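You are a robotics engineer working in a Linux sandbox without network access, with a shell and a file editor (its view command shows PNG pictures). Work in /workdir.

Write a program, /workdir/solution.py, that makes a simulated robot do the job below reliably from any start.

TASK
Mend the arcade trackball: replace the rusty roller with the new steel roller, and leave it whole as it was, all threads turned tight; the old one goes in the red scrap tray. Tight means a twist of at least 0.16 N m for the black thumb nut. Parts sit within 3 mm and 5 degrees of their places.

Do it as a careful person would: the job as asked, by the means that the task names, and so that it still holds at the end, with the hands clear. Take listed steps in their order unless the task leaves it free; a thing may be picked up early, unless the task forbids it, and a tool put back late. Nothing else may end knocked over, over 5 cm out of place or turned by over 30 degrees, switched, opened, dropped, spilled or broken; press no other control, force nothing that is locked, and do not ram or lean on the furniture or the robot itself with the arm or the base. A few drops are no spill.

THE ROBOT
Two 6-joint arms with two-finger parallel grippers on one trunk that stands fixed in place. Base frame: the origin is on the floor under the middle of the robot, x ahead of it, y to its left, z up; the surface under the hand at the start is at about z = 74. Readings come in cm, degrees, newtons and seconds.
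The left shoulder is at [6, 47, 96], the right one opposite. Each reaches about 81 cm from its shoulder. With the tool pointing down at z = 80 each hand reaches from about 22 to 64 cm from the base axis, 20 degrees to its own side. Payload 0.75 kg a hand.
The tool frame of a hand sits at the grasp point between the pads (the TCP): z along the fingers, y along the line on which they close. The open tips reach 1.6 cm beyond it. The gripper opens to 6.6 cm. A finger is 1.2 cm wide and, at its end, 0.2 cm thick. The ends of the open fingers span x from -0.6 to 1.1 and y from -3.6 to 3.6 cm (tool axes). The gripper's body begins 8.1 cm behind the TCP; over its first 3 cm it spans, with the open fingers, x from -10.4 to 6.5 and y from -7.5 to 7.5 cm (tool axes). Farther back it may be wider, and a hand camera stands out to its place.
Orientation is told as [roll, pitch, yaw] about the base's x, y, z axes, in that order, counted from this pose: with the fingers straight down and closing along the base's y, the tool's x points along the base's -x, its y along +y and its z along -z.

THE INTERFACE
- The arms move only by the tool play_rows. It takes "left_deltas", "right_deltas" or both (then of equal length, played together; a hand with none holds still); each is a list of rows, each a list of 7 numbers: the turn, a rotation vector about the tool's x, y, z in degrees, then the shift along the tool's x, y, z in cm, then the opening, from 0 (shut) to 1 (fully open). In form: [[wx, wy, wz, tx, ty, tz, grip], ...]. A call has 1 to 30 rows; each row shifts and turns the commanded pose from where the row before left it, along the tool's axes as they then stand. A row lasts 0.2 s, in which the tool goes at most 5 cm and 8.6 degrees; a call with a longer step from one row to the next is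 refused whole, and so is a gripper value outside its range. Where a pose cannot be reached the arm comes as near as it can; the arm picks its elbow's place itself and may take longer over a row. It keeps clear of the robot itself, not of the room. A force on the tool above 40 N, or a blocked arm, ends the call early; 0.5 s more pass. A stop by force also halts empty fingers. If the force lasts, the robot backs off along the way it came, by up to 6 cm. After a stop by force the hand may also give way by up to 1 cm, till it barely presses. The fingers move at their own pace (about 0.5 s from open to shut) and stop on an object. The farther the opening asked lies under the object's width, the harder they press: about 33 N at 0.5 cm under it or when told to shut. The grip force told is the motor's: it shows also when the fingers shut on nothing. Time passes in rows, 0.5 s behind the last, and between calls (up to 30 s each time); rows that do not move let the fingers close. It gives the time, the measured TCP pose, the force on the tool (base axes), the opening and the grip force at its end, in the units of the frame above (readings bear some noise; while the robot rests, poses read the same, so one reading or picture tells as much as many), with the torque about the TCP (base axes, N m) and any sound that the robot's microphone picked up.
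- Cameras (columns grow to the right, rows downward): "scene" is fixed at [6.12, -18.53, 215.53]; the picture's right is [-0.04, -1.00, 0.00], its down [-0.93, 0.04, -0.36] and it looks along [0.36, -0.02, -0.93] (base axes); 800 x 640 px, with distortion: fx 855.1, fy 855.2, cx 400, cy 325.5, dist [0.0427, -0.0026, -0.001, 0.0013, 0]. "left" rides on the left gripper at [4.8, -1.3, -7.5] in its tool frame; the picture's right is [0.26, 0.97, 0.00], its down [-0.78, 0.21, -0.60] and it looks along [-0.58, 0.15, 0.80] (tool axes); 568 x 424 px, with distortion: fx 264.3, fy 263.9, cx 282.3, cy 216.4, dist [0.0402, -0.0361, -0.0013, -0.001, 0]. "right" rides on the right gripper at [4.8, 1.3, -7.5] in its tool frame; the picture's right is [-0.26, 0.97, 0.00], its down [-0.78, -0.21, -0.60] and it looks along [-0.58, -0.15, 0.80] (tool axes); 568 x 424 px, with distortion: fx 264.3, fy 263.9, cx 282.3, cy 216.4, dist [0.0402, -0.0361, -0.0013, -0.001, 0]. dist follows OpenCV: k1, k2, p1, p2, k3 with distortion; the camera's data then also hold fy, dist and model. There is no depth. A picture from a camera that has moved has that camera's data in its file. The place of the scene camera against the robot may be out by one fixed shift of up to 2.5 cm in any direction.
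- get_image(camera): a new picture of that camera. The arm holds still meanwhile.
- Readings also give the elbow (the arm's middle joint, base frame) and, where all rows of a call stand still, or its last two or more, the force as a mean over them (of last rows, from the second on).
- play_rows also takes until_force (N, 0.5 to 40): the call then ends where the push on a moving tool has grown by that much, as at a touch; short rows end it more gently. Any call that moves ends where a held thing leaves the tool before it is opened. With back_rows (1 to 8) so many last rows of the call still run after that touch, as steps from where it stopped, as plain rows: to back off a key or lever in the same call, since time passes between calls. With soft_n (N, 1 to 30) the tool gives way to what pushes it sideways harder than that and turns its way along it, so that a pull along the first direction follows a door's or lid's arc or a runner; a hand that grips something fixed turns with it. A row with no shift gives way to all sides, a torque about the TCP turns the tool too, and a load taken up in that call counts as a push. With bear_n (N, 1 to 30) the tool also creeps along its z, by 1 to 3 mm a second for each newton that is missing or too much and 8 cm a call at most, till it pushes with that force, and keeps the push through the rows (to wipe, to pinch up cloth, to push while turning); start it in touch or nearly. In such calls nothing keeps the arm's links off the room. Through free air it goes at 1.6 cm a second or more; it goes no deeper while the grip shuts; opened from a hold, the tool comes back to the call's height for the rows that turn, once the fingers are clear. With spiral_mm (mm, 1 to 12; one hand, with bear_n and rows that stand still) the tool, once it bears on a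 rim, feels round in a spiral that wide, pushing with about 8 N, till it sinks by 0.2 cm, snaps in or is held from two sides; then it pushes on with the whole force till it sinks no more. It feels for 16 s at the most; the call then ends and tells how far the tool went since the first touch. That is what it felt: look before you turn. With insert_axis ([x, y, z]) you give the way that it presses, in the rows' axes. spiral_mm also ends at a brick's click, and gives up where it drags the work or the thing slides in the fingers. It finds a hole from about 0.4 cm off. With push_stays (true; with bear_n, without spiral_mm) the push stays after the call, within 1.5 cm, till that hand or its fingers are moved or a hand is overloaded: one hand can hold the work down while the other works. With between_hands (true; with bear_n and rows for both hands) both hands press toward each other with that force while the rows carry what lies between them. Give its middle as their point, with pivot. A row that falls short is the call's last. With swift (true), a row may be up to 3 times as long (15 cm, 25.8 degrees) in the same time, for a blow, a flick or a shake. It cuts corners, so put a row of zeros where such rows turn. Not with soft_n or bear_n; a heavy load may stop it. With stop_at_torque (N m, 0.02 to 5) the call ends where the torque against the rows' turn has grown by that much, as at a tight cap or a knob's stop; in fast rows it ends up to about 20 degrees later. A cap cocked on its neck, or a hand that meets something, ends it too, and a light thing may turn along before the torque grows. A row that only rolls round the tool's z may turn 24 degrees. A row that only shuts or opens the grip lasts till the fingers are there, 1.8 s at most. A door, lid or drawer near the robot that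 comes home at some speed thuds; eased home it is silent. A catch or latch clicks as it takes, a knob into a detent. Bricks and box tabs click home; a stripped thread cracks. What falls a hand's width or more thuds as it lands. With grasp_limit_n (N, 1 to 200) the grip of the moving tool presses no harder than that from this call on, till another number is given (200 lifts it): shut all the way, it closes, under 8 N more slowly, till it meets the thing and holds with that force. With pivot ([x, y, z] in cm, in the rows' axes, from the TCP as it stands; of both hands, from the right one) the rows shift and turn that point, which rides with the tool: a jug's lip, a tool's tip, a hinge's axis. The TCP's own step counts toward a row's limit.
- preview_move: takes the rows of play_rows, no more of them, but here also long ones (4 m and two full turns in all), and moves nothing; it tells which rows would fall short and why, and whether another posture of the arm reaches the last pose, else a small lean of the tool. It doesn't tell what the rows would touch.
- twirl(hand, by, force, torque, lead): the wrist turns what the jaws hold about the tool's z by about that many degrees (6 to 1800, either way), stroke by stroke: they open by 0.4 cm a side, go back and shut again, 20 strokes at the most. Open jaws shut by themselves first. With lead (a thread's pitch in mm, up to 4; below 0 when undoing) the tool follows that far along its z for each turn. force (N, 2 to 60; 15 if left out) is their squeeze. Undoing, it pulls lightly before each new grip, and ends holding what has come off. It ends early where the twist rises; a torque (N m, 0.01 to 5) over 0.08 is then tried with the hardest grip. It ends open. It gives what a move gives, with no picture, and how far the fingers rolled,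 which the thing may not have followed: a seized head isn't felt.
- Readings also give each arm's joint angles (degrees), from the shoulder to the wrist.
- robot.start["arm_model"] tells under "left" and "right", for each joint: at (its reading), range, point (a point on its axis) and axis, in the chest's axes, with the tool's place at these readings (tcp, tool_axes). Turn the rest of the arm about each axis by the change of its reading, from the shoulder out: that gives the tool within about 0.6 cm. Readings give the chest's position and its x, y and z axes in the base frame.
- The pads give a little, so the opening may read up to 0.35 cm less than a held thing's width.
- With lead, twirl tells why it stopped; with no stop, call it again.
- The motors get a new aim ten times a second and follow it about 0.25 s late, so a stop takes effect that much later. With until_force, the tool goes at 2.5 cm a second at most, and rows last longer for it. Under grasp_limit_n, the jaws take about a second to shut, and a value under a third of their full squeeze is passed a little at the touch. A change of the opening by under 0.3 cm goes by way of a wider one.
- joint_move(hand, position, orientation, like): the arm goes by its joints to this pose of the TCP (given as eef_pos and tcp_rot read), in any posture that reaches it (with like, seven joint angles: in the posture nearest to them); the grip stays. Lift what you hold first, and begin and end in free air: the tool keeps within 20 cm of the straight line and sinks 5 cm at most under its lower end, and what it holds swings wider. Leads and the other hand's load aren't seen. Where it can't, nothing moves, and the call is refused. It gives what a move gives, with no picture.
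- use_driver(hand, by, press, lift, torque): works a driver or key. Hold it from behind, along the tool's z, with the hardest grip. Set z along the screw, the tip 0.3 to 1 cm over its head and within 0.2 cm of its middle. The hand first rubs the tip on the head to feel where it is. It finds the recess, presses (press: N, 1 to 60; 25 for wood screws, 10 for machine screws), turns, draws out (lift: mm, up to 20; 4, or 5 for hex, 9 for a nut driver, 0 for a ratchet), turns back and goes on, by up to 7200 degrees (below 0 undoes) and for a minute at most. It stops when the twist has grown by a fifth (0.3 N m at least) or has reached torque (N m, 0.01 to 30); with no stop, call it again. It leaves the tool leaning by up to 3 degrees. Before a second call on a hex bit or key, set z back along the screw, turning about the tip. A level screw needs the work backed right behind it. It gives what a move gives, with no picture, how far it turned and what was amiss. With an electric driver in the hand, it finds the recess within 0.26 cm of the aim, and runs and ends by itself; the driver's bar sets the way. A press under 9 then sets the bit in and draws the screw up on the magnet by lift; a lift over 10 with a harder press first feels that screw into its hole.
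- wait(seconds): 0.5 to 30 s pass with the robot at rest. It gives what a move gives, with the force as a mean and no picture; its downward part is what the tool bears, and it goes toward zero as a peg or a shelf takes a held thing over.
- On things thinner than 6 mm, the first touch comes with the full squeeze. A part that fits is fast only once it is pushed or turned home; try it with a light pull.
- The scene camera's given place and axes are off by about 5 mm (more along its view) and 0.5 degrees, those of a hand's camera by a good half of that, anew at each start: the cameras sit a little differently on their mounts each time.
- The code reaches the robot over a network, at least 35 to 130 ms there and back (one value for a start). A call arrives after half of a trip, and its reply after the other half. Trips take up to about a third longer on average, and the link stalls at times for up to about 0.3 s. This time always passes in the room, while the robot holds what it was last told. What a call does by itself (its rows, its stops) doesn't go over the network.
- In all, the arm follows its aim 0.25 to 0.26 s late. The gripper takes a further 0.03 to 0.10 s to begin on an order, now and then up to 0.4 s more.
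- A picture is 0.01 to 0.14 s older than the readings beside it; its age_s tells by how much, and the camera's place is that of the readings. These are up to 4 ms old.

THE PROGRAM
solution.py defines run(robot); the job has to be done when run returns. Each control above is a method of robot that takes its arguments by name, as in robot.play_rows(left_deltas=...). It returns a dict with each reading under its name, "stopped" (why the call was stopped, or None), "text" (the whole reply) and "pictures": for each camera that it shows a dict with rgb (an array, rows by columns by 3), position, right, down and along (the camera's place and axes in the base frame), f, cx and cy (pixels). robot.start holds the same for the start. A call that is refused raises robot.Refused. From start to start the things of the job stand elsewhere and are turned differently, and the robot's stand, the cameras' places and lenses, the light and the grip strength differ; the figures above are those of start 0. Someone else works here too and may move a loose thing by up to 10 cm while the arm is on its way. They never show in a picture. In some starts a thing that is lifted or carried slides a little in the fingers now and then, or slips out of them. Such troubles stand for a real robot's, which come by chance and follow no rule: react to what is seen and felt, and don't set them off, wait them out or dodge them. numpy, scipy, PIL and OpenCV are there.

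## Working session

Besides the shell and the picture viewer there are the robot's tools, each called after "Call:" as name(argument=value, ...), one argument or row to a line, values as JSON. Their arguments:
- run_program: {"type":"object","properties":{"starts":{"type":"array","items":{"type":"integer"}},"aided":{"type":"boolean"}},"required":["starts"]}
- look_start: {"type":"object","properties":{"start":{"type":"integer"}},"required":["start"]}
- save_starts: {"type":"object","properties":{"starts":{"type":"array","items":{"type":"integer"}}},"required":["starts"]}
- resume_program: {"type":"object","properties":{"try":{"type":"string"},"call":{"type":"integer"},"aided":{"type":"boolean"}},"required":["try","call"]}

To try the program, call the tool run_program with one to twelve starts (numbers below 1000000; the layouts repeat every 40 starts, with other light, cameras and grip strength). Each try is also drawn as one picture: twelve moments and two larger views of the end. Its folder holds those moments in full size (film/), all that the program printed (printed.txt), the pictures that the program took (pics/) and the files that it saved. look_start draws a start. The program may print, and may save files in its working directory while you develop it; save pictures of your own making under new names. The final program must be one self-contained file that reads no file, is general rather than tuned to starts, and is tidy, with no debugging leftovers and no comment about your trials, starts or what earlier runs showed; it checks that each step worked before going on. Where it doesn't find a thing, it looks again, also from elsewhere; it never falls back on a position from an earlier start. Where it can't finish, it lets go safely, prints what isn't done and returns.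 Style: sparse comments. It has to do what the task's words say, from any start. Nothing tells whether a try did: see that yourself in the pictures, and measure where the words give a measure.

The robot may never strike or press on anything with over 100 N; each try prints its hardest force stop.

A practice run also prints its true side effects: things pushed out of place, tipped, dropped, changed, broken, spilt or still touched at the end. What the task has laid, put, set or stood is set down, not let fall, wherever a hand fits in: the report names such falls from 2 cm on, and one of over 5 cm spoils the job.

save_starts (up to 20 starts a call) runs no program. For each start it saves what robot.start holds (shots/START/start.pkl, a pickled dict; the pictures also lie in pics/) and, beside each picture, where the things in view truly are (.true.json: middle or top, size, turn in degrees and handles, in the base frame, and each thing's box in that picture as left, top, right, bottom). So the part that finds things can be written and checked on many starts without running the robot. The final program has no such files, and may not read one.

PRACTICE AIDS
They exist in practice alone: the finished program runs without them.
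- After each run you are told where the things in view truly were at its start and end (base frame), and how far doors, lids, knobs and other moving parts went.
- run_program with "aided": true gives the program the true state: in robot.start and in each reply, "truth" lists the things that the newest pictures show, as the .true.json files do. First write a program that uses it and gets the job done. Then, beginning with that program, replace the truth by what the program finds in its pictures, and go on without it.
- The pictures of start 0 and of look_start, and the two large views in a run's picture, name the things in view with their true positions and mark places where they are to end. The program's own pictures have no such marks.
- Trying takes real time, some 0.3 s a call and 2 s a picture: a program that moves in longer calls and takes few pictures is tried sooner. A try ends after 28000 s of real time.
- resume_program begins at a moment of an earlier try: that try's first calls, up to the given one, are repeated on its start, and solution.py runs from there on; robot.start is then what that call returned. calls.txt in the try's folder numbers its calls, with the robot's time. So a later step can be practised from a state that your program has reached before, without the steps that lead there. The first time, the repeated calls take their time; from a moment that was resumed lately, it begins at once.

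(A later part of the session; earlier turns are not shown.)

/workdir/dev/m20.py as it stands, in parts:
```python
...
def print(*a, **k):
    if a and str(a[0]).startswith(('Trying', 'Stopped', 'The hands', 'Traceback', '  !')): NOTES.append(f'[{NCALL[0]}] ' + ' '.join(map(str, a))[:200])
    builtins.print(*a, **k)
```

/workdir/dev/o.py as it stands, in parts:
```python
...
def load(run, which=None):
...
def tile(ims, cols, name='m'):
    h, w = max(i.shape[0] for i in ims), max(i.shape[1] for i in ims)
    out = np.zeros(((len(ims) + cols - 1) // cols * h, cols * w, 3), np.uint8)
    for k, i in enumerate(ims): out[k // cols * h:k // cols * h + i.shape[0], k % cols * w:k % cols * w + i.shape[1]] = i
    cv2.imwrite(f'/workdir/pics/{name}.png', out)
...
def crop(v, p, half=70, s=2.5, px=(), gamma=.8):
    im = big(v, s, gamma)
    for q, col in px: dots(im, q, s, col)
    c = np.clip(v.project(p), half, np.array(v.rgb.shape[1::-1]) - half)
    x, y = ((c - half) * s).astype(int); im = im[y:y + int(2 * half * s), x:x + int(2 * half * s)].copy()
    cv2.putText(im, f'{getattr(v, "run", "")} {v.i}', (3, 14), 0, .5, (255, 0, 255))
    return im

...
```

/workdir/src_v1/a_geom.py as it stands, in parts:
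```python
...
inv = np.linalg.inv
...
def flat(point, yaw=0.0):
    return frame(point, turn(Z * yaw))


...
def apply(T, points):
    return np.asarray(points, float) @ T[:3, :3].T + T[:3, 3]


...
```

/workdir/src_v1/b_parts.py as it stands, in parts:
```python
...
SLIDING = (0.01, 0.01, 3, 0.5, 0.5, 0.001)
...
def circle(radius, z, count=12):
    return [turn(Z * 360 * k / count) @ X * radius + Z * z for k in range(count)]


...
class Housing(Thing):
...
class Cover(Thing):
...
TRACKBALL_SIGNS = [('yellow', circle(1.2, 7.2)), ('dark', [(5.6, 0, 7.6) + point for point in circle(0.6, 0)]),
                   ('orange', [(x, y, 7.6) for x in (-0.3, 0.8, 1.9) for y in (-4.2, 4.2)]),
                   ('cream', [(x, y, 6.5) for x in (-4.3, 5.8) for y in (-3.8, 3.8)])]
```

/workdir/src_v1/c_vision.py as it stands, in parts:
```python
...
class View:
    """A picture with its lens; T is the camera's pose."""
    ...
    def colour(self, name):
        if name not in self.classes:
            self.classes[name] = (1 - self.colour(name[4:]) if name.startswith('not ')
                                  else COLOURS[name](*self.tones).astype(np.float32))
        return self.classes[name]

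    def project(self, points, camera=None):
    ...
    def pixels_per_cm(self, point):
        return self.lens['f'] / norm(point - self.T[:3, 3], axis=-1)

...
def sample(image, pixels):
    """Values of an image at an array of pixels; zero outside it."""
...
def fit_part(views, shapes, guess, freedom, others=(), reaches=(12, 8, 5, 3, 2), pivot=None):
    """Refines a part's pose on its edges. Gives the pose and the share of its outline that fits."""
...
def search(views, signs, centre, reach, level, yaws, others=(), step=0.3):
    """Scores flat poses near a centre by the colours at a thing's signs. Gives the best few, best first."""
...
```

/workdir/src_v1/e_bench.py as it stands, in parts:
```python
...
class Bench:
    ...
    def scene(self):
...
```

Call:
run_program(
  starts=[36,22,13,18,23,20,10,38],
  aided=true,
)

```text
start 36: the program crashed; ended at 160 s after 86 calls; force stops 0; side effects: none; picture: runs/033_start36/film.png
truly, at the start (base frame, cm): new steel roller middle [57.4, -2.6, 75.7], turned -108.0 degrees; large yellow ball middle [46.0, -9.0, 79.6], turned -90.0 degrees; cream trackball cover middle [46.9, -9.0, 80.7], turned -90.0 degrees; black thumb nut middle [51.6, -9.0, 82.0], turned -90.0 degrees; red scrap tray top [47.5, 22.0, 75.2], turned -90.0 degrees; red scrap tray middle [47.5, 22.0, 76.0], turned -90.0 degrees; arcade trackball housing middle [46.9, -9.0, 78.3], turned -90.0 degrees; blue work board middle [53.5, -9.0, 75.4], turned -90.0 degrees; red trackball ball middle [46.3, 46.4, 76.4], turned -27.0 degrees; small white dish middle [46.3, 46.4, 75.0], turned -27.0 degrees
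truly, at the end (base frame, cm): new steel roller middle [57.4, -2.6, 75.7], turned -108.0 degrees; large yellow ball middle [46.0, -9.0, 79.6], turned -90.0 degrees; cream trackball cover middle [46.9, -9.0, 80.7], turned -90.0 degrees; black thumb nut middle [51.6, -9.0, 82.0], turned -90.0 degrees; red scrap tray top [47.5, 22.0, 75.2], turned -90.0 degrees; blue work board middle [53.5, -9.0, 75.4], turned -90.0 degrees; arcade trackball housing middle [46.9, -9.0, 78.3], turned -90.0 degrees; red scrap tray middle [47.5, 22.0, 76.0], turned -90.0 degrees; keypad leaflet middle [83.9, -4.0, 87.3], turned -90.0 degrees; red trackball ball middle [46.3, 46.4, 76.4], turned -27.0 degrees; small white dish middle [46.3, 46.4, 75.0], turned -27.0 degrees
30 cal right 0.89
58 cal left 0.91
67   inspect scrap tray 0.75 0.78 0.76 0.75 0.47 0.07 0.39 0.18 (array([ 1.44, 31.09, -0.  ]), 'err[-0.06  0.09 -0.  ] y0 t0/0')
77   inspect ball rest 0.76 0.74 0.75 0.75 0.08 0.04 0.07 0.05 (array([  8.98, -18.5 ,   0.  ]), 'err[-0.02 -0.1   0.  ] t0/')
86   inspect new roller 0.71 0.71 0.69 0.71 0.15 0.12 0.15 0.16 (array([11.48,  6.69,  0.86]), 'err[-0.01  0.01 -0.01] y0 t5/9')
86 t 159 sim 160
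call last):
  File "solution.py", line 1595, in run
    try: _run(robot)
         ~~~~^^^^^^^
  File "solution.py", line 1445, in run
    steps[0][1]()
    ~~~~~~~~~~~^^
  File "solution.py", line 1590, in <lambda>
    return [(n, lambda k=k, f=f: timed(k, f)) for k, (n, f) in enumerate(_steps(job))][STEPS]
                                 ~~~~~^^^^^^
  File "solution.py", line 1589, in timed
    f(); P('t %.0f sim %.0f' % (time.time() - T0, job.right.reply['time'])); snapshot(job, k + 1)
                                                                             ~~~~~~~~^^^^^^^^^^^^
  File "solution.py", line 1585, in snapshot
    open(f'state_{k}_{NCALL[0]}.bin', 'wb').write(zlib.compress(pickle.dumps(d)))
                                                                ~~~~~~~~~~~~^^^
_pickle.PicklingError: Can't pickle <class '<run_path>.Shape'>: import of module '<run_path>' failed

Traceback (most recent call last):
  File "solution.py", line 1597, in run
    dump(JOB[0].arms)
    ~~~~^^^^^^^^^^^^^
  File "solution.py", line 1482, in dump
    pickle.dump(dict(views=LOG, extra=extra, arms={a.side: dict(base=a.base, errors=a.errors, mount=a.mount) for a in arms}, start={k: v for k, v in arms[0].robot.start.items() if k != 'pictures'}), open('log.pkl', 'wb'))
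                                                                                                                                                     ^^^^^^^^^^^^^^^^^^^
AttributeError: 'NoneType' object has no attribute 'start'

start 22: the program crashed; ended at 164 s after 86 calls; force stops 0; side effects: none; picture: runs/033_start22/film.png
truly, at the start (base frame, cm): new steel roller middle [57.8, -9.8, 75.7], turned -94.0 degrees; large yellow ball middle [46.0, -9.0, 79.6], turned -90.0 degrees; cream trackball cover middle [46.8, -9.0, 80.7], turned -90.0 degrees; black thumb nut middle [51.6, -9.0, 82.0], turned -90.0 degrees; red scrap tray top [47.5, 22.0, 75.2], turned -90.0 degrees; arcade trackball housing middle [46.9, -9.0, 78.3], turned -90.0 degrees; red scrap tray middle [47.5, 22.0, 76.0], turned -90.0 degrees; blue work board middle [53.5, -9.0, 75.4], turned -90.0 degrees
truly, at the end (base frame, cm): new steel roller middle [57.8, -9.8, 75.7], turned -94.0 degrees; large yellow ball middle [46.0, -9.0, 79.6], turned -90.0 degrees; cream trackball cover middle [46.8, -9.0, 80.7], turned -90.0 degrees; black thumb nut middle [51.6, -9.0, 82.0], turned -90.0 degrees; red scrap tray top [47.5, 22.0, 75.2], turned -90.0 degrees; blue work board middle [53.5, -9.0, 75.4], turned -90.0 degrees; arcade trackball housing middle [46.9, -9.0, 78.3], turned -90.0 degrees; keypad leaflet middle [83.9, -4.0, 87.3], turned -90.0 degrees; red scrap tray middle [47.5, 22.0, 76.0], turned -90.0 degrees; red trackball ball middle [46.6, 43.8, 76.4], turned -28.0 degrees; small white dish middle [46.6, 43.8, 75.0], turned -28.0 degrees
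30 cal right 0.87
58 cal left 0.85
67   inspect scrap tray 0.88 0.60 0.88 0.89 0.27 0.27 0.40 0.26 (array([ 1.57, 31.04, -0.  ]), 'err[ 0.07  0.04 -0.  ] y-0 t0/0')
77   inspect ball rest 0.74 0.73 0.74 0.73 0.07 0.02 0.06 0.06 (array([  8.95, -18.55,   0.  ]), 'err[-0.05 -0.15  0.  ] t0/')
86   inspect new roller 0.64 0.63 0.63 0.61 0.57 0.12 0.24 0.13 (array([11.8 , -0.49,  0.88]), 'err[-0.03  0.02  0.  ] y0 t5/5')
86 t 168 sim 164
call last):
  File "solution.py", line 1595, in run
    try: _run(robot)
         ~~~~^^^^^^^
  File "solution.py", line 1445, in run
    steps[0][1]()
    ~~~~~~~~~~~^^
  File "solution.py", line 1590, in <lambda>
    return [(n, lambda k=k, f=f: timed(k, f)) for k, (n, f) in enumerate(_steps(job))][STEPS]
                                 ~~~~~^^^^^^
  File "solution.py", line 1589, in timed
    f(); P('t %.0f sim %.0f' % (time.time() - T0, job.right.reply['time'])); snapshot(job, k + 1)
                                                                             ~~~~~~~~^^^^^^^^^^^^
  File "solution.py", line 1585, in snapshot
    open(f'state_{k}_{NCALL[0]}.bin', 'wb').write(zlib.compress(pickle.dumps(d)))
                                                                ~~~~~~~~~~~~^^^
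_pickle.PicklingError: Can't pickle <class '<run_path>.Shape'>: import of module '<run_path>' failed

Traceback (most recent call last):
  File "solution.py", line 1597, in run
    dump(JOB[0].arms)
    ~~~~^^^^^^^^^^^^^
  File "solution.py", line 1482, in dump
    pickle.dump(dict(views=LOG, extra=extra, arms={a.side: dict(base=a.base, errors=a.errors, mount=a.mount) for a in arms}, start={k: v for k, v in arms[0].robot.start.items() if k != 'pictures'}), open('log.pkl', 'wb'))
                                                                                                                                                     ^^^^^^^^^^^^^^^^^^^
AttributeError: 'NoneType' object has no attribute 'start'

start 13: the program ran to its end; ended at 11 s after 9 calls; force stops 0; side effects: none; picture: runs/033_start13/film.png
truly, at the start (base frame, cm): new steel roller middle [53.6, 1.1, 75.7], turned -92.0 degrees; large yellow ball middle [46.0, -9.0, 79.6], turned -90.0 degrees; cream trackball cover middle [46.8, -9.0, 80.7], turned -90.0 degrees; black thumb nut middle [51.6, -9.0, 82.0], turned -90.0 degrees; red scrap tray top [47.5, 22.0, 75.2], turned -90.0 degrees; red scrap tray middle [47.5, 22.0, 76.0], turned -90.0 degrees; arcade trackball housing middle [46.9, -9.0, 78.3], turned -90.0 degrees; blue work board middle [53.5, -9.0, 75.4], turned -90.0 degrees; red trackball ball middle [49.4, 44.0, 76.4], turned 31.0 degrees; small white dish middle [49.4, 44.0, 75.0], turned 31.0 degrees
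truly, at the end (base frame, cm): new steel roller middle [53.6, 1.1, 75.7], turned -92.0 degrees; large yellow ball middle [46.0, -9.0, 79.6], turned -90.0 degrees; cream trackball cover middle [46.8, -9.0, 80.7], turned -90.0 degrees; black thumb nut middle [51.6, -9.0, 82.0], turned -90.0 degrees; red scrap tray top [47.5, 22.0, 75.2], turned -90.0 degrees; red trackball ball middle [49.4, 44.0, 76.4], turned 31.0 degrees; small white dish middle [49.4, 44.0, 75.0], turned 31.0 degrees; red scrap tray middle [47.5, 22.0, 76.0], turned -90.0 degrees
Stopped, because the trackball is not in view. Not done: find the parts; take off the thumb nut; take off the cover; take out the ball; put the rusty roller in the scrap tray; seat the new roller; seat the ball; seat the cover; screw the thumb nut tight
                                                                                                                                                                                                                                                                                                                                                                                                                                                                                                                                                                                                                                                                                                                                                                                                                                                                                                                                                                                                                                                                                                                                                                                                                                                                                                                                                                                                                                                                                                                                                            
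[9] Stopped, because the trackball is not in view. Not done: find the parts; take off the thumb nut; take off the cover; take out the ball; put the rusty roller in the scrap tray; seat the new roller; sea
END housing [0.   0.05 0.  ] new roller [-2.   10.06 11.9  -1.43] ball [-0.05  0.   -0.  ] cover [ 0.   -0.1   0.    0.01] thumb nut [-0.05  0.    0.  ]
calls 9 pics 3 real 13 cpu 1 sim 9.9

start 18: the program crashed; ended at 156 s after 86 calls; force stops 0; side effects: none; picture: runs/033_start18/film.png
truly, at the start (base frame, cm): new steel roller middle [39.1, -23.7, 75.5], turned 177.0 degrees; large yellow ball middle [46.0, -9.0, 79.6], turned -90.0 degrees; cream trackball cover middle [46.8, -9.0, 80.7], turned -90.0 degrees; black thumb nut middle [51.6, -9.0, 82.0], turned -90.0 degrees; red scrap tray top [47.5, 22.0, 75.2], turned -90.0 degrees; red scrap tray middle [47.5, 22.0, 76.0], turned -90.0 degrees; arcade trackball housing middle [46.9, -9.0, 78.3], turned -90.0 degrees; blue work board middle [53.5, -9.0, 75.4], turned -90.0 degrees; red trackball ball middle [43.7, 41.1, 76.4], turned 1.0 degrees; small white dish middle [43.7, 41.1, 75.0], turned 1.0 degrees
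truly, at the end (base frame, cm): new steel roller middle [39.1, -23.7, 75.5], turned 177.0 degrees; large yellow ball middle [46.0, -9.0, 79.6], turned -90.0 degrees; cream trackball cover middle [46.8, -9.0, 80.7], turned -90.0 degrees; black thumb nut middle [51.6, -9.0, 82.0], turned -90.0 degrees; red scrap tray top [47.5, 22.0, 75.2], turned -90.0 degrees; arcade trackball housing middle [46.9, -9.0, 78.3], turned -90.0 degrees; blue work board middle [53.5, -9.0, 75.4], turned -90.0 degrees; red trackball ball middle [43.7, 41.1, 76.4], turned 1.0 degrees; small white dish middle [43.7, 41.1, 75.0], turned 1.0 degrees; red scrap tray middle [47.5, 22.0, 76.0], turned -90.0 degrees
30 cal right 0.88
58 cal left 0.90
67   inspect scrap tray 0.84 0.59 0.84 0.84 0.45 0.04 0.37 0.00 (array([ 1.45, 31.09, -0.  ]), 'err[-0.05  0.09 -0.  ] y-0 t0/0')
77   inspect ball rest 0.66 0.66 0.66 0.69 0.06 0.04 0.07 0.03 (array([  8.93, -18.53,   0.  ]), 'err[-0.07 -0.13  0.  ] t0/')
86   inspect new roller 0.75 0.58 0.77 0.40 0.12 0.05 0.14 0.15 (array([ -6.61, -14.76,   0.71]), 'err[-0.   -0.04  0.04] y-0 t0/8')
86 t 149 sim 156
call last):
  File "solution.py", line 1595, in run
    try: _run(robot)
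         ~~~~^^^^^^^
  File "solution.py", line 1445, in run
    steps[0][1]()
    ~~~~~~~~~~~^^
  File "solution.py", line 1590, in <lambda>
    return [(n, lambda k=k, f=f: timed(k, f)) for k, (n, f) in enumerate(_steps(job))][STEPS]
                                 ~~~~~^^^^^^
  File "solution.py", line 1589, in timed
    f(); P('t %.0f sim %.0f' % (time.time() - T0, job.right.reply['time'])); snapshot(job, k + 1)
                                                                             ~~~~~~~~^^^^^^^^^^^^
  File "solution.py", line 1585, in snapshot
    open(f'state_{k}_{NCALL[0]}.bin', 'wb').write(zlib.compress(pickle.dumps(d)))
                                                                ~~~~~~~~~~~~^^^
_pickle.PicklingError: Can't pickle <class '<run_path>.Shape'>: import of module '<run_path>' failed

Traceback (most recent call last):
  File "solution.py", line 1597, in run
    dump(JOB[0].arms)
    ~~~~^^^^^^^^^^^^^
  File "solution.py", line 1482, in dump
    pickle.dump(dict(views=LOG, extra=extra, arms={a.side: dict(base=a.base, errors=a.errors, mount=a.mount) for a in arms}, start={k: v for k, v in arms[0].robot.start.items() if k != 'pictures'}), open('log.pkl', 'wb'))
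                                                                                                                                                     ^^^^^^^^^^^^^^^^^^^
AttributeError: 'NoneType' object has no attribute 'start'

start 23: the program crashed; ended at 158 s after 86 calls; force stops 0; side effects: none; picture: runs/033_start23/film.png
truly, at the start (base frame, cm): new steel roller middle [52.4, -33.1, 75.7], turned -77.0 degrees; large yellow ball middle [51.0, -9.0, 79.6], turned -90.0 degrees; cream trackball cover middle [51.9, -9.0, 80.7], turned -90.0 degrees; black thumb nut middle [56.6, -9.0, 82.0], turned -90.0 degrees; red scrap tray top [52.5, 22.0, 75.2], turned -90.0 degrees; arcade trackball housing middle [51.9, -9.0, 78.3], turned -90.0 degrees; red scrap tray middle [52.5, 22.0, 76.0], turned -90.0 degrees; blue work board middle [58.5, -9.0, 75.4], turned -90.0 degrees
truly, at the end (base frame, cm): new steel roller middle [52.4, -33.1, 75.7], turned -77.0 degrees; large yellow ball middle [51.0, -9.0, 79.6], turned -90.0 degrees; cream trackball cover middle [51.9, -9.0, 80.7], turned -90.0 degrees; black thumb nut middle [56.6, -9.0, 82.0], turned -90.0 degrees; red scrap tray top [52.5, 22.0, 75.2], turned -90.0 degrees; arcade trackball housing middle [51.9, -9.0, 78.3], turned -90.0 degrees; blue work board middle [58.5, -9.0, 75.4], turned -90.0 degrees; trackball leaflet middle [88.9, -47.0, 87.3], turned -90.0 degrees; red scrap tray middle [52.5, 22.0, 76.0], turned -90.0 degrees; keypad leaflet middle [88.9, -4.0, 87.3], turned -90.0 degrees
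30 cal right 0.89
58 cal left 0.87
67   inspect scrap tray 0.82 0.83 0.82 0.83 0.46 0.20 0.40 0.13 (array([ 1.51, 31.04, -0.  ]), 'err[ 0.01  0.04 -0.  ] y0 t0/0')
77   inspect ball rest 0.77 0.77 0.77 0.77 0.25 0.14 0.06 0.03 (array([  8.93, -18.52,   0.  ]), 'err[-0.07 -0.12  0.  ] t0/')
86   inspect new roller 0.63 0.24 0.75 0.72 0.56 0.28 0.22 0.24 (array([  1.27, -23.85,   0.81]), 'err[-0.06 -0.04 -0.07] y0 t6/9')
86 t 154 sim 158
call last):
  File "solution.py", line 1595, in run
    try: _run(robot)
         ~~~~^^^^^^^
  File "solution.py", line 1445, in run
    steps[0][1]()
    ~~~~~~~~~~~^^
  File "solution.py", line 1590, in <lambda>
    return [(n, lambda k=k, f=f: timed(k, f)) for k, (n, f) in enumerate(_steps(job))][STEPS]
                                 ~~~~~^^^^^^
  File "solution.py", line 1589, in timed
    f(); P('t %.0f sim %.0f' % (time.time() - T0, job.right.reply['time'])); snapshot(job, k + 1)
                                                                             ~~~~~~~~^^^^^^^^^^^^
  File "solution.py", line 1585, in snapshot
    open(f'state_{k}_{NCALL[0]}.bin', 'wb').write(zlib.compress(pickle.dumps(d)))
                                                                ~~~~~~~~~~~~^^^
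_pickle.PicklingError: Can't pickle <class '<run_path>.Shape'>: import of module '<run_path>' failed

Traceback (most recent call last):
  File "solution.py", line 1597, in run
    dump(JOB[0].arms)
    ~~~~^^^^^^^^^^^^^
  File "solution.py", line 1482, in dump
    pickle.dump(dict(views=LOG, extra=extra, arms={a.side: dict(base=a.base, errors=a.errors, mount=a.mount) for a in arms}, start={k: v for k, v in arms[0].robot.start.items() if k != 'pictures'}), open('log.pkl', 'wb'))
                                                                                                                                                     ^^^^^^^^^^^^^^^^^^^
AttributeError: 'NoneType' object has no attribute 'start'

start 20: the program crashed; ended at 161 s after 86 calls; force stops 0; side effects: none; picture: runs/033_start20/film.png
truly, at the start (base frame, cm): new steel roller middle [53.1, -20.7, 76.1], turned 136.0 degrees; large yellow ball middle [46.0, -4.0, 79.6], turned -90.0 degrees; cream trackball cover middle [46.8, -4.0, 80.7], turned -90.0 degrees; black thumb nut middle [51.6, -4.0, 82.0], turned -90.0 degrees; red scrap tray top [47.5, 27.0, 75.2], turned -90.0 degrees; red scrap tray middle [47.5, 27.0, 76.0], turned -90.0 degrees; arcade trackball housing middle [46.9, -4.0, 78.3], turned -90.0 degrees; blue work board middle [53.5, -4.0, 75.4], turned -90.0 degrees; red trackball ball middle [47.4, 45.3, 76.4], turned 14.0 degrees; small white dish middle [47.4, 45.3, 75.0], turned 14.0 degrees
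truly, at the end (base frame, cm): new steel roller middle [53.1, -20.7, 76.1], turned 136.0 degrees; large yellow ball middle [46.0, -4.0, 79.6], turned -90.0 degrees; cream trackball cover middle [46.8, -4.0, 80.7], turned -90.0 degrees; black thumb nut middle [51.6, -4.0, 82.0], turned -90.0 degrees; red scrap tray top [47.5, 27.0, 75.2], turned -90.0 degrees; blue work board middle [53.5, -4.0, 75.4], turned -90.0 degrees; arcade trackball housing middle [46.9, -4.0, 78.3], turned -90.0 degrees; red trackball ball middle [47.4, 45.3, 76.4], turned 14.0 degrees; trackball leaflet middle [83.9, -42.0, 87.3], turned -90.0 degrees; keypad leaflet middle [83.9, 1.0, 87.3], turned -90.0 degrees; small white dish middle [47.4, 45.3, 75.0], turned 14.0 degrees; red scrap tray middle [47.5, 27.0, 76.0], turned -90.0 degrees
30 cal right 0.85
58 cal left 0.85
67   inspect scrap tray 0.77 0.52 0.75 0.76 0.47 0.29 0.37 0.26 (array([ 1.39, 31.08, -0.  ]), 'err[-0.11  0.08 -0.  ] y-0 t0/0')
77   inspect ball rest 0.59 0.58 0.59 0.22 0.11 0.14 0.04 0.04 (array([  9.02, -18.55,   0.  ]), 'err[ 0.02 -0.15  0.  ] t0/')
86   inspect new roller 0.82 0.71 0.78 0.73 0.62 0.33 0.29 0.23 (array([  7.36, -16.98,   1.33]), 'err[ 0.05 -0.07  0.05] y0 t-3/9')
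86 t 159 sim 161
call last):
  File "solution.py", line 1595, in run
    try: _run(robot)
         ~~~~^^^^^^^
  File "solution.py", line 1445, in run
    steps[0][1]()
    ~~~~~~~~~~~^^
  File "solution.py", line 1590, in <lambda>
    return [(n, lambda k=k, f=f: timed(k, f)) for k, (n, f) in enumerate(_steps(job))][STEPS]
                                 ~~~~~^^^^^^
  File "solution.py", line 1589, in timed
    f(); P('t %.0f sim %.0f' % (time.time() - T0, job.right.reply['time'])); snapshot(job, k + 1)
                                                                             ~~~~~~~~^^^^^^^^^^^^
  File "solution.py", line 1585, in snapshot
    open(f'state_{k}_{NCALL[0]}.bin', 'wb').write(zlib.compress(pickle.dumps(d)))
                                                                ~~~~~~~~~~~~^^^
_pickle.PicklingError: Can't pickle <class '<run_path>.Shape'>: import of module '<run_path>' failed

Traceback (most recent call last):
  File "solution.py", line 1597, in run
    dump(JOB[0].arms)
    ~~~~^^^^^^^^^^^^^
  File "solution.py", line 1482, in dump
    pickle.dump(dict(views=LOG, extra=extra, arms={a.side: dict(base=a.base, errors=a.errors, mount=a.mount) for a in arms}, start={k: v for k, v in arms[0].robot.start.items() if k != 'pictures'}), open('log.pkl', 'wb'))
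                                                                                                                                                     ^^^^^^^^^^^^^^^^^^^
AttributeError: 'NoneType' object has no attribute 'start'

start 10: the program crashed; ended at 162 s after 86 calls; force stops 0; side effects: none; picture: runs/033_start10/film.png
truly, at the start (base frame, cm): new steel roller middle [60.3, -19.2, 75.7], turned -131.0 degrees; large yellow ball middle [46.0, -24.0, 79.6], turned -90.0 degrees; cream trackball cover middle [46.8, -24.0, 80.7], turned -90.0 degrees; black thumb nut middle [51.6, -24.0, 82.0], turned -90.0 degrees; red scrap tray top [47.5, 7.0, 75.2], turned -90.0 degrees; red scrap tray middle [47.5, 7.0, 76.0], turned -90.0 degrees; red trackball ball middle [44.5, 26.2, 76.4], turned 17.0 degrees; arcade trackball housing middle [46.9, -24.0, 78.3], turned -90.0 degrees; small white dish middle [44.5, 26.2, 75.0], turned 17.0 degrees; blue work board middle [53.5, -24.0, 75.4], turned -90.0 degrees
truly, at the end (base frame, cm): new steel roller middle [60.3, -19.2, 75.7], turned -131.0 degrees; large yellow ball middle [46.0, -24.0, 79.6], turned -90.0 degrees; cream trackball cover middle [46.8, -24.0, 80.7], turned -90.0 degrees; black thumb nut middle [51.6, -24.0, 82.0], turned -90.0 degrees; red scrap tray top [47.5, 7.0, 75.2], turned -90.0 degrees; blue work board middle [53.5, -24.0, 75.4], turned -90.0 degrees; arcade trackball housing middle [46.9, -24.0, 78.3], turned -90.0 degrees; keypad leaflet middle [83.9, -19.0, 87.3], turned -90.0 degrees; red scrap tray middle [47.5, 7.0, 76.0], turned -90.0 degrees; red trackball ball middle [44.5, 26.2, 76.4], turned 17.0 degrees; small white dish middle [44.5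, 26.2, 75.0], turned 17.0 degrees
30 cal right 0.85
58 cal left 0.89
67   inspect scrap tray 0.67 0.66 0.67 0.66 0.35 0.00 0.39 0.00 (array([ 1.52, 30.98, -0.  ]), 'err[ 0.02 -0.02 -0.  ] y0 t0/0')
77   inspect ball rest 0.81 0.82 0.82 0.81 0.06 0.03 0.06 0.07 (array([  8.98, -18.47,   0.  ]), 'err[-0.02 -0.07  0.  ] t0/')
86   inspect new roller 0.65 0.66 0.65 0.66 0.38 0.08 0.43 0.03 (array([14.58,  5.12,  0.96]), 'err[0.09 0.09 0.08] y-1 t5/5')
86 t 165 sim 162
call last):
  File "solution.py", line 1595, in run
    try: _run(robot)
         ~~~~^^^^^^^
  File "solution.py", line 1445, in run
    steps[0][1]()
    ~~~~~~~~~~~^^
  File "solution.py", line 1590, in <lambda>
    return [(n, lambda k=k, f=f: timed(k, f)) for k, (n, f) in enumerate(_steps(job))][STEPS]
                                 ~~~~~^^^^^^
  File "solution.py", line 1589, in timed
    f(); P('t %.0f sim %.0f' % (time.time() - T0, job.right.reply['time'])); snapshot(job, k + 1)
                                                                             ~~~~~~~~^^^^^^^^^^^^
  File "solution.py", line 1585, in snapshot
    open(f'state_{k}_{NCALL[0]}.bin', 'wb').write(zlib.compress(pickle.dumps(d)))
                                                                ~~~~~~~~~~~~^^^
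_pickle.PicklingError: Can't pickle <class '<run_path>.Shape'>: import of module '<run_path>' failed

Traceback (most recent call last):
  File "solution.py", line 1597, in run
    dump(JOB[0].arms)
    ~~~~^^^^^^^^^^^^^
  File "solution.py", line 1482, in dump
    pickle.dump(dict(views=LOG, extra=extra, arms={a.side: dict(base=a.base, errors=a.errors, mount=a.mount) for a in arms}, start={k: v for k, v in arms[0].robot.start.items() if k != 'pictures'}), open('log.pkl', 'wb'))
                                                                                                                                                     ^^^^^^^^^^^^^^^^^^^
AttributeError: 'NoneType' object has no attribute 'start'

start 38: the program crashed; ended at 162 s after 86 calls; force stops 0; side effects: none; picture: runs/033_start38/film.png
truly, at the start (base frame, cm): new steel roller middle [49.4, -26.0, 75.7], turned 158.0 degrees; large yellow ball middle [46.0, -4.0, 79.6], turned -90.0 degrees; cream trackball cover middle [46.8, -4.0, 80.7], turned -90.0 degrees; black thumb nut middle [51.6, -4.0, 82.0], turned -90.0 degrees; red scrap tray top [47.5, 27.0, 75.2], turned -90.0 degrees; arcade trackball housing middle [46.8, -4.0, 78.3], turned -90.0 degrees; red scrap tray middle [47.5, 27.0, 76.0], turned -90.0 degrees; blue work board middle [53.5, -4.0, 75.4], turned -90.0 degrees
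truly, at the end (base frame, cm): new steel roller middle [49.4, -26.0, 75.7], turned 158.0 degrees; large yellow ball middle [46.0, -4.0, 79.6], turned -90.0 degrees; cream trackball cover middle [46.8, -4.0, 80.7], turned -90.0 degrees; black thumb nut middle [51.6, -4.0, 82.0], turned -90.0 degrees; red scrap tray top [47.5, 27.0, 75.2], turned -90.0 degrees; arcade trackball housing middle [46.8, -4.0, 78.3], turned -90.0 degrees; blue work board middle [53.5, -4.0, 75.4], turned -90.0 degrees; red trackball ball middle [47.4, 46.6, 76.4], turned 0.0 degrees; trackball leaflet middle [83.9, -42.0, 87.3], turned -90.0 degrees; small white dish middle [47.4, 46.6, 75.0], turned 0.0 degrees; red scrap tray middle [47.5, 27.0, 76.0], turned -90.0 degrees; keypad leaflet middle [83.9, 1.0, 87.3], turned -90.0 degrees
t: [-3.2, 42.7]']
  ! 69 ['head pan, tilt: [-3.2, 42.7]']
  ! 70 ['head pan, tilt: [-3.2, 42.7]']
  ! 72 ['head pan, tilt: [-3.2, 42.7]']
  ! 73 ['head pan, tilt: [-3.2, 42.7]']
  ! 75 ['head pan, tilt: [-3.2, 42.7]']
  ! 76 ['head pan, tilt: [-3.2, 42.7]']
77   inspect ball rest 0.76 0.75 0.74 0.76 0.07 0.03 0.05 0.06 (array([  8.96, -18.47,   0.  ]), 'err[-0.04 -0.07  0.  ] t0/')
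  ! 78 ['head pan, tilt: [-3.2, 42.7]']
  ! 79 ['head pan, tilt: [-3.2, 42.7]']
  ! 81 ['head pan, tilt: [-3.2, 42.7]']
  ! 82 ['head pan, tilt: [-3.2, 42.7]']
  ! 84 ['head pan, tilt: [-3.2, 42.7]']
  ! 85 ['head pan, tilt: [-3.2, 42.7]']
86   inspect new roller 0.64 0.42 0.65 0.46 0.46 0.32 0.30 0.28 (array([  3.72, -22.09,   0.88]), 'err[0.04 0.02 0.01] y-0 t6/9')
86 t 161 sim 162
call last):
  File "solution.py", line 1595, in run
    try: _run(robot)
         ~~~~^^^^^^^
  File "solution.py", line 1445, in run
    steps[0][1]()
    ~~~~~~~~~~~^^
  File "solution.py", line 1590, in <lambda>
    return [(n, lambda k=k, f=f: timed(k, f)) for k, (n, f) in enumerate(_steps(job))][STEPS]
                                 ~~~~~^^^^^^
  File "solution.py", line 1589, in timed
    f(); P('t %.0f sim %.0f' % (time.time() - T0, job.right.reply['time'])); snapshot(job, k + 1)
                                                                             ~~~~~~~~^^^^^^^^^^^^
  File "solution.py", line 1585, in snapshot
    open(f'state_{k}_{NCALL[0]}.bin', 'wb').write(zlib.compress(pickle.dumps(d)))
                                                                ~~~~~~~~~~~~^^^
_pickle.PicklingError: Can't pickle <class '<run_path>.Shape'>: import of module '<run_path>' failed

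Traceback (most recent call last):
  File "solution.py", line 1597, in run
    dump(JOB[0].arms)
    ~~~~^^^^^^^^^^^^^
  File "solution.py", line 1482, in dump
    pickle.dump(dict(views=LOG, extra=extra, arms={a.side: dict(base=a.base, errors=a.errors, mount=a.mount) for a in arms}, start={k: v for k, v in arms[0].robot.start.items() if k != 'pictures'}), open('log.pkl', 'wb'))
                                                                                                                                                     ^^^^^^^^^^^^^^^^^^^
AttributeError: 'NoneType' object has no attribute 'start'
```

```bash
cd /workdir && cat > dev/n4.py <<'EOF'
exec(open('dev/o.py').read())
v = load('033_start13', [0])[0]
v.T = View(v.lens).T
T = flat((46,-9,74.8))
for c, pts in TRACKBALL_SIGNS:
    px = v.project(apply(T, pts)); print(c, sample(v.colour(c), px), [sample(t.astype(np.float32), px).mean().round(2) for t in v.tones], sample(v.smooth, px).mean(0))
print([(round(s,2), p[:3,3]) for s,p in search([v], TRACKBALL_SIGNS, (45, 0), 45, lambda _: 74.8, range(0, 360, 6), step=0.4)])
im = cv2.imread(sorted(glob.glob('runs/033_start38/pics/*scene.png'))[-1])
tile([v.rgb[...,::-1], im, crop(v, T[:3,3]+Z*6, 70, 4, [(v.project(apply(T, p)), (0,0,255)) for c,p in TRACKBALL_SIGNS], 1)], 2)
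EOF
python3 dev/n4.py; python3 - <<'EOF'
import pickle
for n in range(40):
    s=pickle.load(open(f'/workdir/shots/{n}/start.pkl','rb'))
    k=[k for k in s if 'head' in k]
    p=s['pictures']['scene']
    if k or n<3: print(n, k, [s[x] for x in k], p['position'], p['f'], p['rgb'].shape, list(s['pictures']))
EOF
```

```text
yellow [0.   0.   0.   1.   1.   1.   1.   1.   1.   0.71 0.   0.  ] [np.float32(0.08), np.float32(0.64), np.float32(0.18)] [218.83 196.34 114.4 ]
dark [0.24 0.23 0.22 0.22 0.17 0.24 0.27 0.15 0.11 0.23 0.23 0.24] [np.float32(-0.3), np.float32(-0.21), np.float32(-0.11)] [ 91.45 121.08 147.98]
orange [0.61 0.48 0.   0.   0.   0.  ] [np.float32(0.26), np.float32(0.24), np.float32(0.26)] [231.14 176.13 141.38]
cream [1. 1. 0. 0.] [np.float32(-0.17), np.float32(-0.1), np.float32(0.23)] [166.23 181.21 190.3 ]
[(np.float64(0.09), array([44.2, -8.8, 74.8])), (np.float64(0.04), array([43.13, -9.07, 74.8 ])), (np.float64(0.04), array([ 3.4, 44.6, 74.8]))]
0 [] [] [  6.12 -18.53 215.53] 855.1 (640, 800, 3) ['scene', 'right', 'left']
1 [] [] [  5.33   5.53 215.86] 855.1 (640, 800, 3) ['scene', 'right', 'left']
2 [] [] [ 19.15   3.31 187.48] 648.4 (640, 800, 3) ['scene', 'right', 'left']
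38 ['head pan, tilt'] [[-3.2, 42.7]] [-10.3   -0.58 149.3 ] 396.7 (640, 800, 3) ['scene', 'right', 'left']
```

View /workdir/pics/m.png

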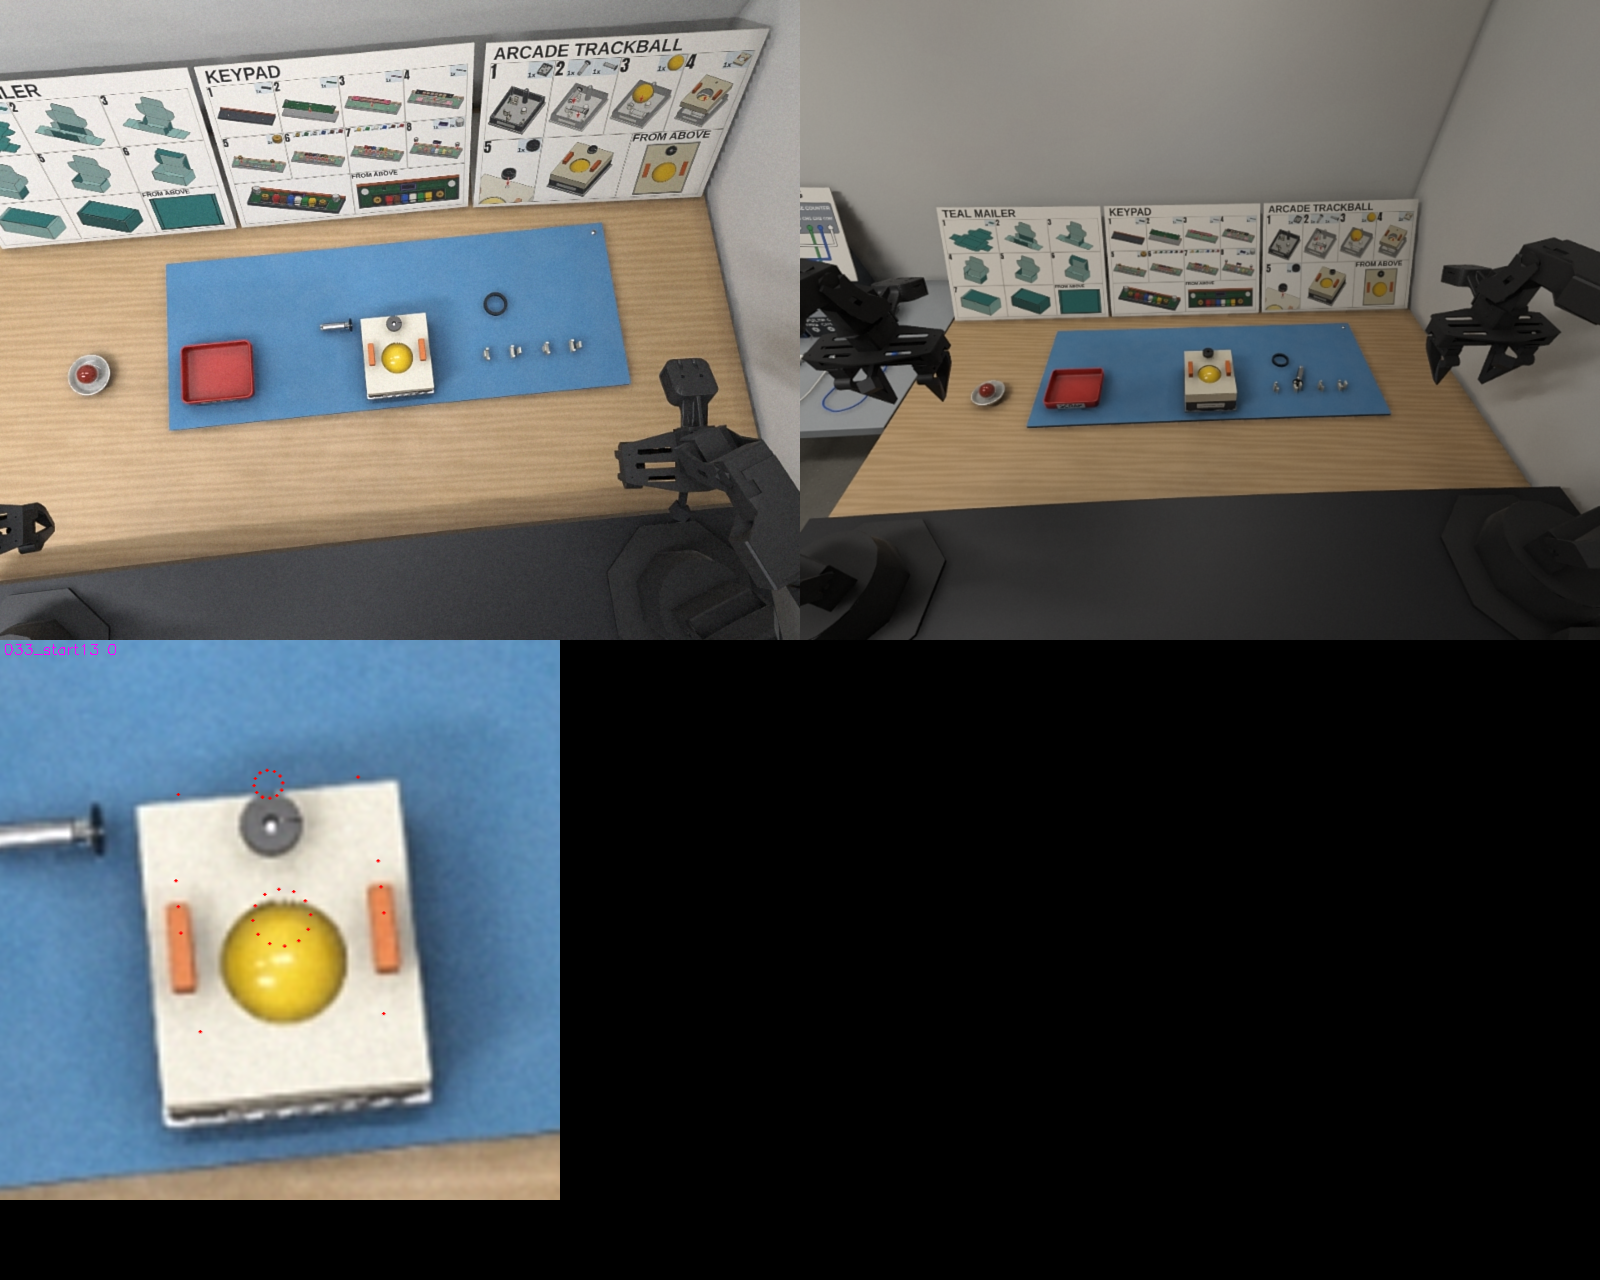

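Call:
save_starts(
  starts=[40,41,42,43,44,45,46,47,48,49,50,51,52,53,54,55,56,57,58,59],
)

```text
shots/40: start.pkl, pics/000_scene.true.json, pics/000_right.true.json, pics/000_left.true.json
shots/41: start.pkl, pics/000_scene.true.json, pics/000_right.true.json, pics/000_left.true.json
shots/42: start.pkl, pics/000_scene.true.json, pics/000_right.true.json, pics/000_left.true.json
shots/43: start.pkl, pics/000_scene.true.json, pics/000_right.true.json, pics/000_left.true.json
shots/44: start.pkl, pics/000_scene.true.json, pics/000_right.true.json, pics/000_left.true.json
shots/45: start.pkl, pics/000_scene.true.json, pics/000_right.true.json, pics/000_left.true.json
shots/46: start.pkl, pics/000_scene.true.json, pics/000_right.true.json, pics/000_left.true.json
shots/47: start.pkl, pics/000_scene.true.json, pics/000_right.true.json, pics/000_left.true.json
shots/48: start.pkl, pics/000_scene.true.json, pics/000_right.true.json, pics/000_left.true.json
shots/49: start.pkl, pics/000_scene.true.json, pics/000_right.true.json, pics/000_left.true.json
shots/50: start.pkl, pics/000_scene.true.json, pics/000_right.true.json, pics/000_left.true.json
shots/51: start.pkl, pics/000_scene.true.json, pics/000_right.true.json, pics/000_left.true.json
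shots/52: start.pkl, pics/000_scene.true.json, pics/000_right.true.json, pics/000_left.true.json
shots/53: start.pkl, pics/000_scene.true.json, pics/000_right.true.json, pics/000_left.true.json
shots/54: start.pkl, pics/000_scene.true.json, pics/000_right.true.json, pics/000_left.true.json
shots/55: start.pkl, pics/000_scene.true.json, pics/000_right.true.json, pics/000_left.true.json
shots/56: start.pkl, pics/000_scene.true.json, pics/000_right.true.json, pics/000_left.true.json
shots/57: start.pkl, pics/000_scene.true.json, pics/000_right.true.json, pics/000_left.true.json
shots/58: start.pkl, pics/000_scene.true.json, pics/000_right.true.json, pics/000_left.true.json
shots/59: start.pkl, pics/000_scene.true.json, pics/000_right.true.json, pics/000_left.true.json
```

Call:
save_starts(
  starts=[60,61,62,63,64,65,66,67,68,69,70,71,72,73,74,75,76,77,78,79],
)

```text
shots/60: start.pkl, pics/000_scene.true.json, pics/000_right.true.json, pics/000_left.true.json
shots/61: start.pkl, pics/000_scene.true.json, pics/000_right.true.json, pics/000_left.true.json
shots/62: start.pkl, pics/000_scene.true.json, pics/000_right.true.json, pics/000_left.true.json
shots/63: start.pkl, pics/000_scene.true.json, pics/000_right.true.json, pics/000_left.true.json
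shots/64: start.pkl, pics/000_scene.true.json, pics/000_right.true.json, pics/000_left.true.json
shots/65: start.pkl, pics/000_scene.true.json, pics/000_right.true.json, pics/000_left.true.json
shots/66: start.pkl, pics/000_scene.true.json, pics/000_right.true.json, pics/000_left.true.json
shots/67: start.pkl, pics/000_scene.true.json, pics/000_right.true.json, pics/000_left.true.json
shots/68: start.pkl, pics/000_scene.true.json, pics/000_right.true.json, pics/000_left.true.json
shots/69: start.pkl, pics/000_scene.true.json, pics/000_right.true.json, pics/000_left.true.json
shots/70: start.pkl, pics/000_scene.true.json, pics/000_right.true.json, pics/000_left.true.json
shots/71: start.pkl, pics/000_scene.true.json, pics/000_right.true.json, pics/000_left.true.json
shots/72: start.pkl, pics/000_scene.true.json, pics/000_right.true.json, pics/000_left.true.json
shots/73: start.pkl, pics/000_scene.true.json, pics/000_right.true.json, pics/000_left.true.json
shots/74: start.pkl, pics/000_scene.true.json, pics/000_right.true.json, pics/000_left.true.json
shots/75: start.pkl, pics/000_scene.true.json, pics/000_right.true.json, pics/000_left.true.json
shots/76: start.pkl, pics/000_scene.true.json, pics/000_right.true.json, pics/000_left.true.json
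shots/77: start.pkl, pics/000_scene.true.json, pics/000_right.true.json, pics/000_left.true.json
shots/78: start.pkl, pics/000_scene.true.json, pics/000_right.true.json, pics/000_left.true.json
shots/79: start.pkl, pics/000_scene.true.json, pics/000_right.true.json, pics/000_left.true.json
```

Call:
save_starts(
  starts=[80,81,82,83,84,85,86,87,88,89,90,91,92,93,94,95,96,97,98,99],
)

```text
shots/80: start.pkl, pics/000_scene.true.json, pics/000_right.true.json, pics/000_left.true.json
shots/81: start.pkl, pics/000_scene.true.json, pics/000_right.true.json, pics/000_left.true.json
shots/82: start.pkl, pics/000_scene.true.json, pics/000_right.true.json, pics/000_left.true.json
shots/83: start.pkl, pics/000_scene.true.json, pics/000_right.true.json, pics/000_left.true.json
shots/84: start.pkl, pics/000_scene.true.json, pics/000_right.true.json, pics/000_left.true.json
shots/85: start.pkl, pics/000_scene.true.json, pics/000_right.true.json, pics/000_left.true.json
shots/86: start.pkl, pics/000_scene.true.json, pics/000_right.true.json, pics/000_left.true.json
shots/87: start.pkl, pics/000_scene.true.json, pics/000_right.true.json, pics/000_left.true.json
shots/88: start.pkl, pics/000_scene.true.json, pics/000_right.true.json, pics/000_left.true.json
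shots/89: start.pkl, pics/000_scene.true.json, pics/000_right.true.json, pics/000_left.true.json
shots/90: start.pkl, pics/000_scene.true.json, pics/000_right.true.json, pics/000_left.true.json
shots/91: start.pkl, pics/000_scene.true.json, pics/000_right.true.json, pics/000_left.true.json
shots/92: start.pkl, pics/000_scene.true.json, pics/000_right.true.json, pics/000_left.true.json
shots/93: start.pkl, pics/000_scene.true.json, pics/000_right.true.json, pics/000_left.true.json
shots/94: start.pkl, pics/000_scene.true.json, pics/000_right.true.json, pics/000_left.true.json
shots/95: start.pkl, pics/000_scene.true.json, pics/000_right.true.json, pics/000_left.true.json
shots/96: start.pkl, pics/000_scene.true.json, pics/000_right.true.json, pics/000_left.true.json
shots/97: start.pkl, pics/000_scene.true.json, pics/000_right.true.json, pics/000_left.true.json
shots/98: start.pkl, pics/000_scene.true.json, pics/000_right.true.json, pics/000_left.true.json
shots/99: start.pkl, pics/000_scene.true.json, pics/000_right.true.json, pics/000_left.true.json
```

Call:
save_starts(
  starts=[100,101,102,103,104,105,106,107,108,109,110,111,112,113,114,115,116,117,118,119],
)

```text
shots/100: start.pkl, pics/000_scene.true.json, pics/000_right.true.json, pics/000_left.true.json
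shots/101: start.pkl, pics/000_scene.true.json, pics/000_right.true.json, pics/000_left.true.json
shots/102: start.pkl, pics/000_scene.true.json, pics/000_right.true.json, pics/000_left.true.json
shots/103: start.pkl, pics/000_scene.true.json, pics/000_right.true.json, pics/000_left.true.json
shots/104: start.pkl, pics/000_scene.true.json, pics/000_right.true.json, pics/000_left.true.json
shots/105: start.pkl, pics/000_scene.true.json, pics/000_right.true.json, pics/000_left.true.json
shots/106: start.pkl, pics/000_scene.true.json, pics/000_right.true.json, pics/000_left.true.json
shots/107: start.pkl, pics/000_scene.true.json, pics/000_right.true.json, pics/000_left.true.json
shots/108: start.pkl, pics/000_scene.true.json, pics/000_right.true.json, pics/000_left.true.json
shots/109: start.pkl, pics/000_scene.true.json, pics/000_right.true.json, pics/000_left.true.json
shots/110: start.pkl, pics/000_scene.true.json, pics/000_right.true.json, pics/000_left.true.json
shots/111: start.pkl, pics/000_scene.true.json, pics/000_right.true.json, pics/000_left.true.json
shots/112: start.pkl, pics/000_scene.true.json, pics/000_right.true.json, pics/000_left.true.json
shots/113: start.pkl, pics/000_scene.true.json, pics/000_right.true.json, pics/000_left.true.json
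shots/114: start.pkl, pics/000_scene.true.json, pics/000_right.true.json, pics/000_left.true.json
shots/115: start.pkl, pics/000_scene.true.json, pics/000_right.true.json, pics/000_left.true.json
shots/116: start.pkl, pics/000_scene.true.json, pics/000_right.true.json, pics/000_left.true.json
shots/117: start.pkl, pics/000_scene.true.json, pics/000_right.true.json, pics/000_left.true.json
shots/118: start.pkl, pics/000_scene.true.json, pics/000_right.true.json, pics/000_left.true.json
shots/119: start.pkl, pics/000_scene.true.json, pics/000_right.true.json, pics/000_left.true.json
```

```bash
cd /workdir && cat >> dev/o.py <<'EOF'
import json
def shot(n, cam='scene'):
    s = pickle.load(open(f'/workdir/shots/{n}/start.pkl', 'rb'))
    v = View(s['pictures'][cam]); v.i = n; v.run = cam
    v.truth = {t['name']: t for f in glob.glob(f'/workdir/shots/{n}/pics/*true.json') for t in json.load(open(f))['things'] if 'centre' in t}
    b = v.truth['blue work board']['centre']; v.origin = np.array([b[0] - 7.5, b[1], 74.8])
    return v
EOF
cat > dev/n5.py <<'EOF'
exec(open('dev/o.py').read())
rows=[]; ims=[]
for n in range(120):
    v=shot(n)
    sc, p = search([v], [TRACKBALL_SIGNS[i] for i in (0,2,3)], v.origin, 5, lambda _: 74.8, [0], step=0.3)[0]
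    P, sh = fit_part([v], Cover.shapes, p @ Housing.cover_seat, SLIDING, reaches=(5, 3, 2))
    H = P@inv(Housing.cover_seat)
    f = lambda pts: [np.median(sample(t.astype(np.float32), v.project(apply(H, pts)))) for t in v.tones]
    rows.append([n, sc, sh, *f([(5.6,0,7.9)+c for c in circle(.8,0)]), *f(TRACKBALL_SIGNS[3][1]), *f(TRACKBALL_SIGNS[2][1]), *f([(9,-18.5,.6)+c for c in circle(1.78,0)]), *f([(-12,y,-.8) for y in range(-20,20)]), *(H[:2,3]-v.origin[:2])])
    ims.append(cv2.resize(crop(v, H[:3,3]+Z*6, int(9*v.pixels_per_cm(H[:3,3])), 1.5, gamma=1), (110,110)))
rows=np.array(rows); np.save('/tmp/rows.npy', rows)
ok=rows[(rows[:,1]>.7)&(rows[:,2]>.55)]
print(len(ok))
for k,name in enumerate('nut cream bar ring wood'.split()): print(name, *[np.percentile(ok[:,3+3*k+j],[0,3,50,97,100]) for j in range(3)])
print(ok[np.argsort(-ok[:,5])[:10],:9])
tile(ims,15)
EOF
python3 dev/n5.py
```

```text
86
nut [-0.1  -0.06 -0.03 -0.02 -0.01] [-0.06 -0.05 -0.03 -0.01 -0.01] [-0.95 -0.92 -0.58 -0.28 -0.21]
cream [-0.01 -0.01  0.01  0.02  0.02] [0.06 0.06 0.08 0.09 0.1 ] [0.04 0.33 0.49 0.55 0.56]
bar [0.49 0.5  0.55 0.65 0.66] [0.41 0.42 0.5  0.71 0.8 ] [-0.67 -0.52 -0.1   0.    0.03]
ring [-0.32 -0.27 -0.16  0.    0.45] [-0.24 -0.21 -0.14  0.06  0.69] [-1.56 -1.33 -0.85 -0.57 -0.01]
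wood [-0.03 -0.02  0.14  0.16  0.16] [-0.03 -0.02  0.24  0.28  0.29] [-0.81 -0.61  0.11  0.19  0.21]
[[ 81.     0.71   0.68  -0.02  -0.02  -0.21  -0.01   0.06   0.49]
 [113.     0.72   0.78  -0.02  -0.03  -0.26   0.     0.07   0.52]
 [106.     0.85   0.87  -0.02  -0.02  -0.28  -0.     0.08   0.52]
 [ 87.     0.82   0.78  -0.03  -0.03  -0.28   0.01   0.08   0.53]
 [ 22.     0.92   0.78  -0.02  -0.01  -0.29   0.     0.08   0.55]
 [ 36.     0.94   0.81  -0.03  -0.02  -0.29   0.     0.08   0.56]
 [ 25.     0.76   0.8   -0.02  -0.02  -0.3    0.     0.08   0.53]
 [ 11.     0.7    0.78  -0.03  -0.02  -0.31   0.     0.08   0.53]
 [118.     0.82   0.82  -0.02  -0.02  -0.31   0.     0.08   0.51]
 [ 88.     0.79   0.64  -0.03  -0.02  -0.32   0.     0.08   0.54]]
```

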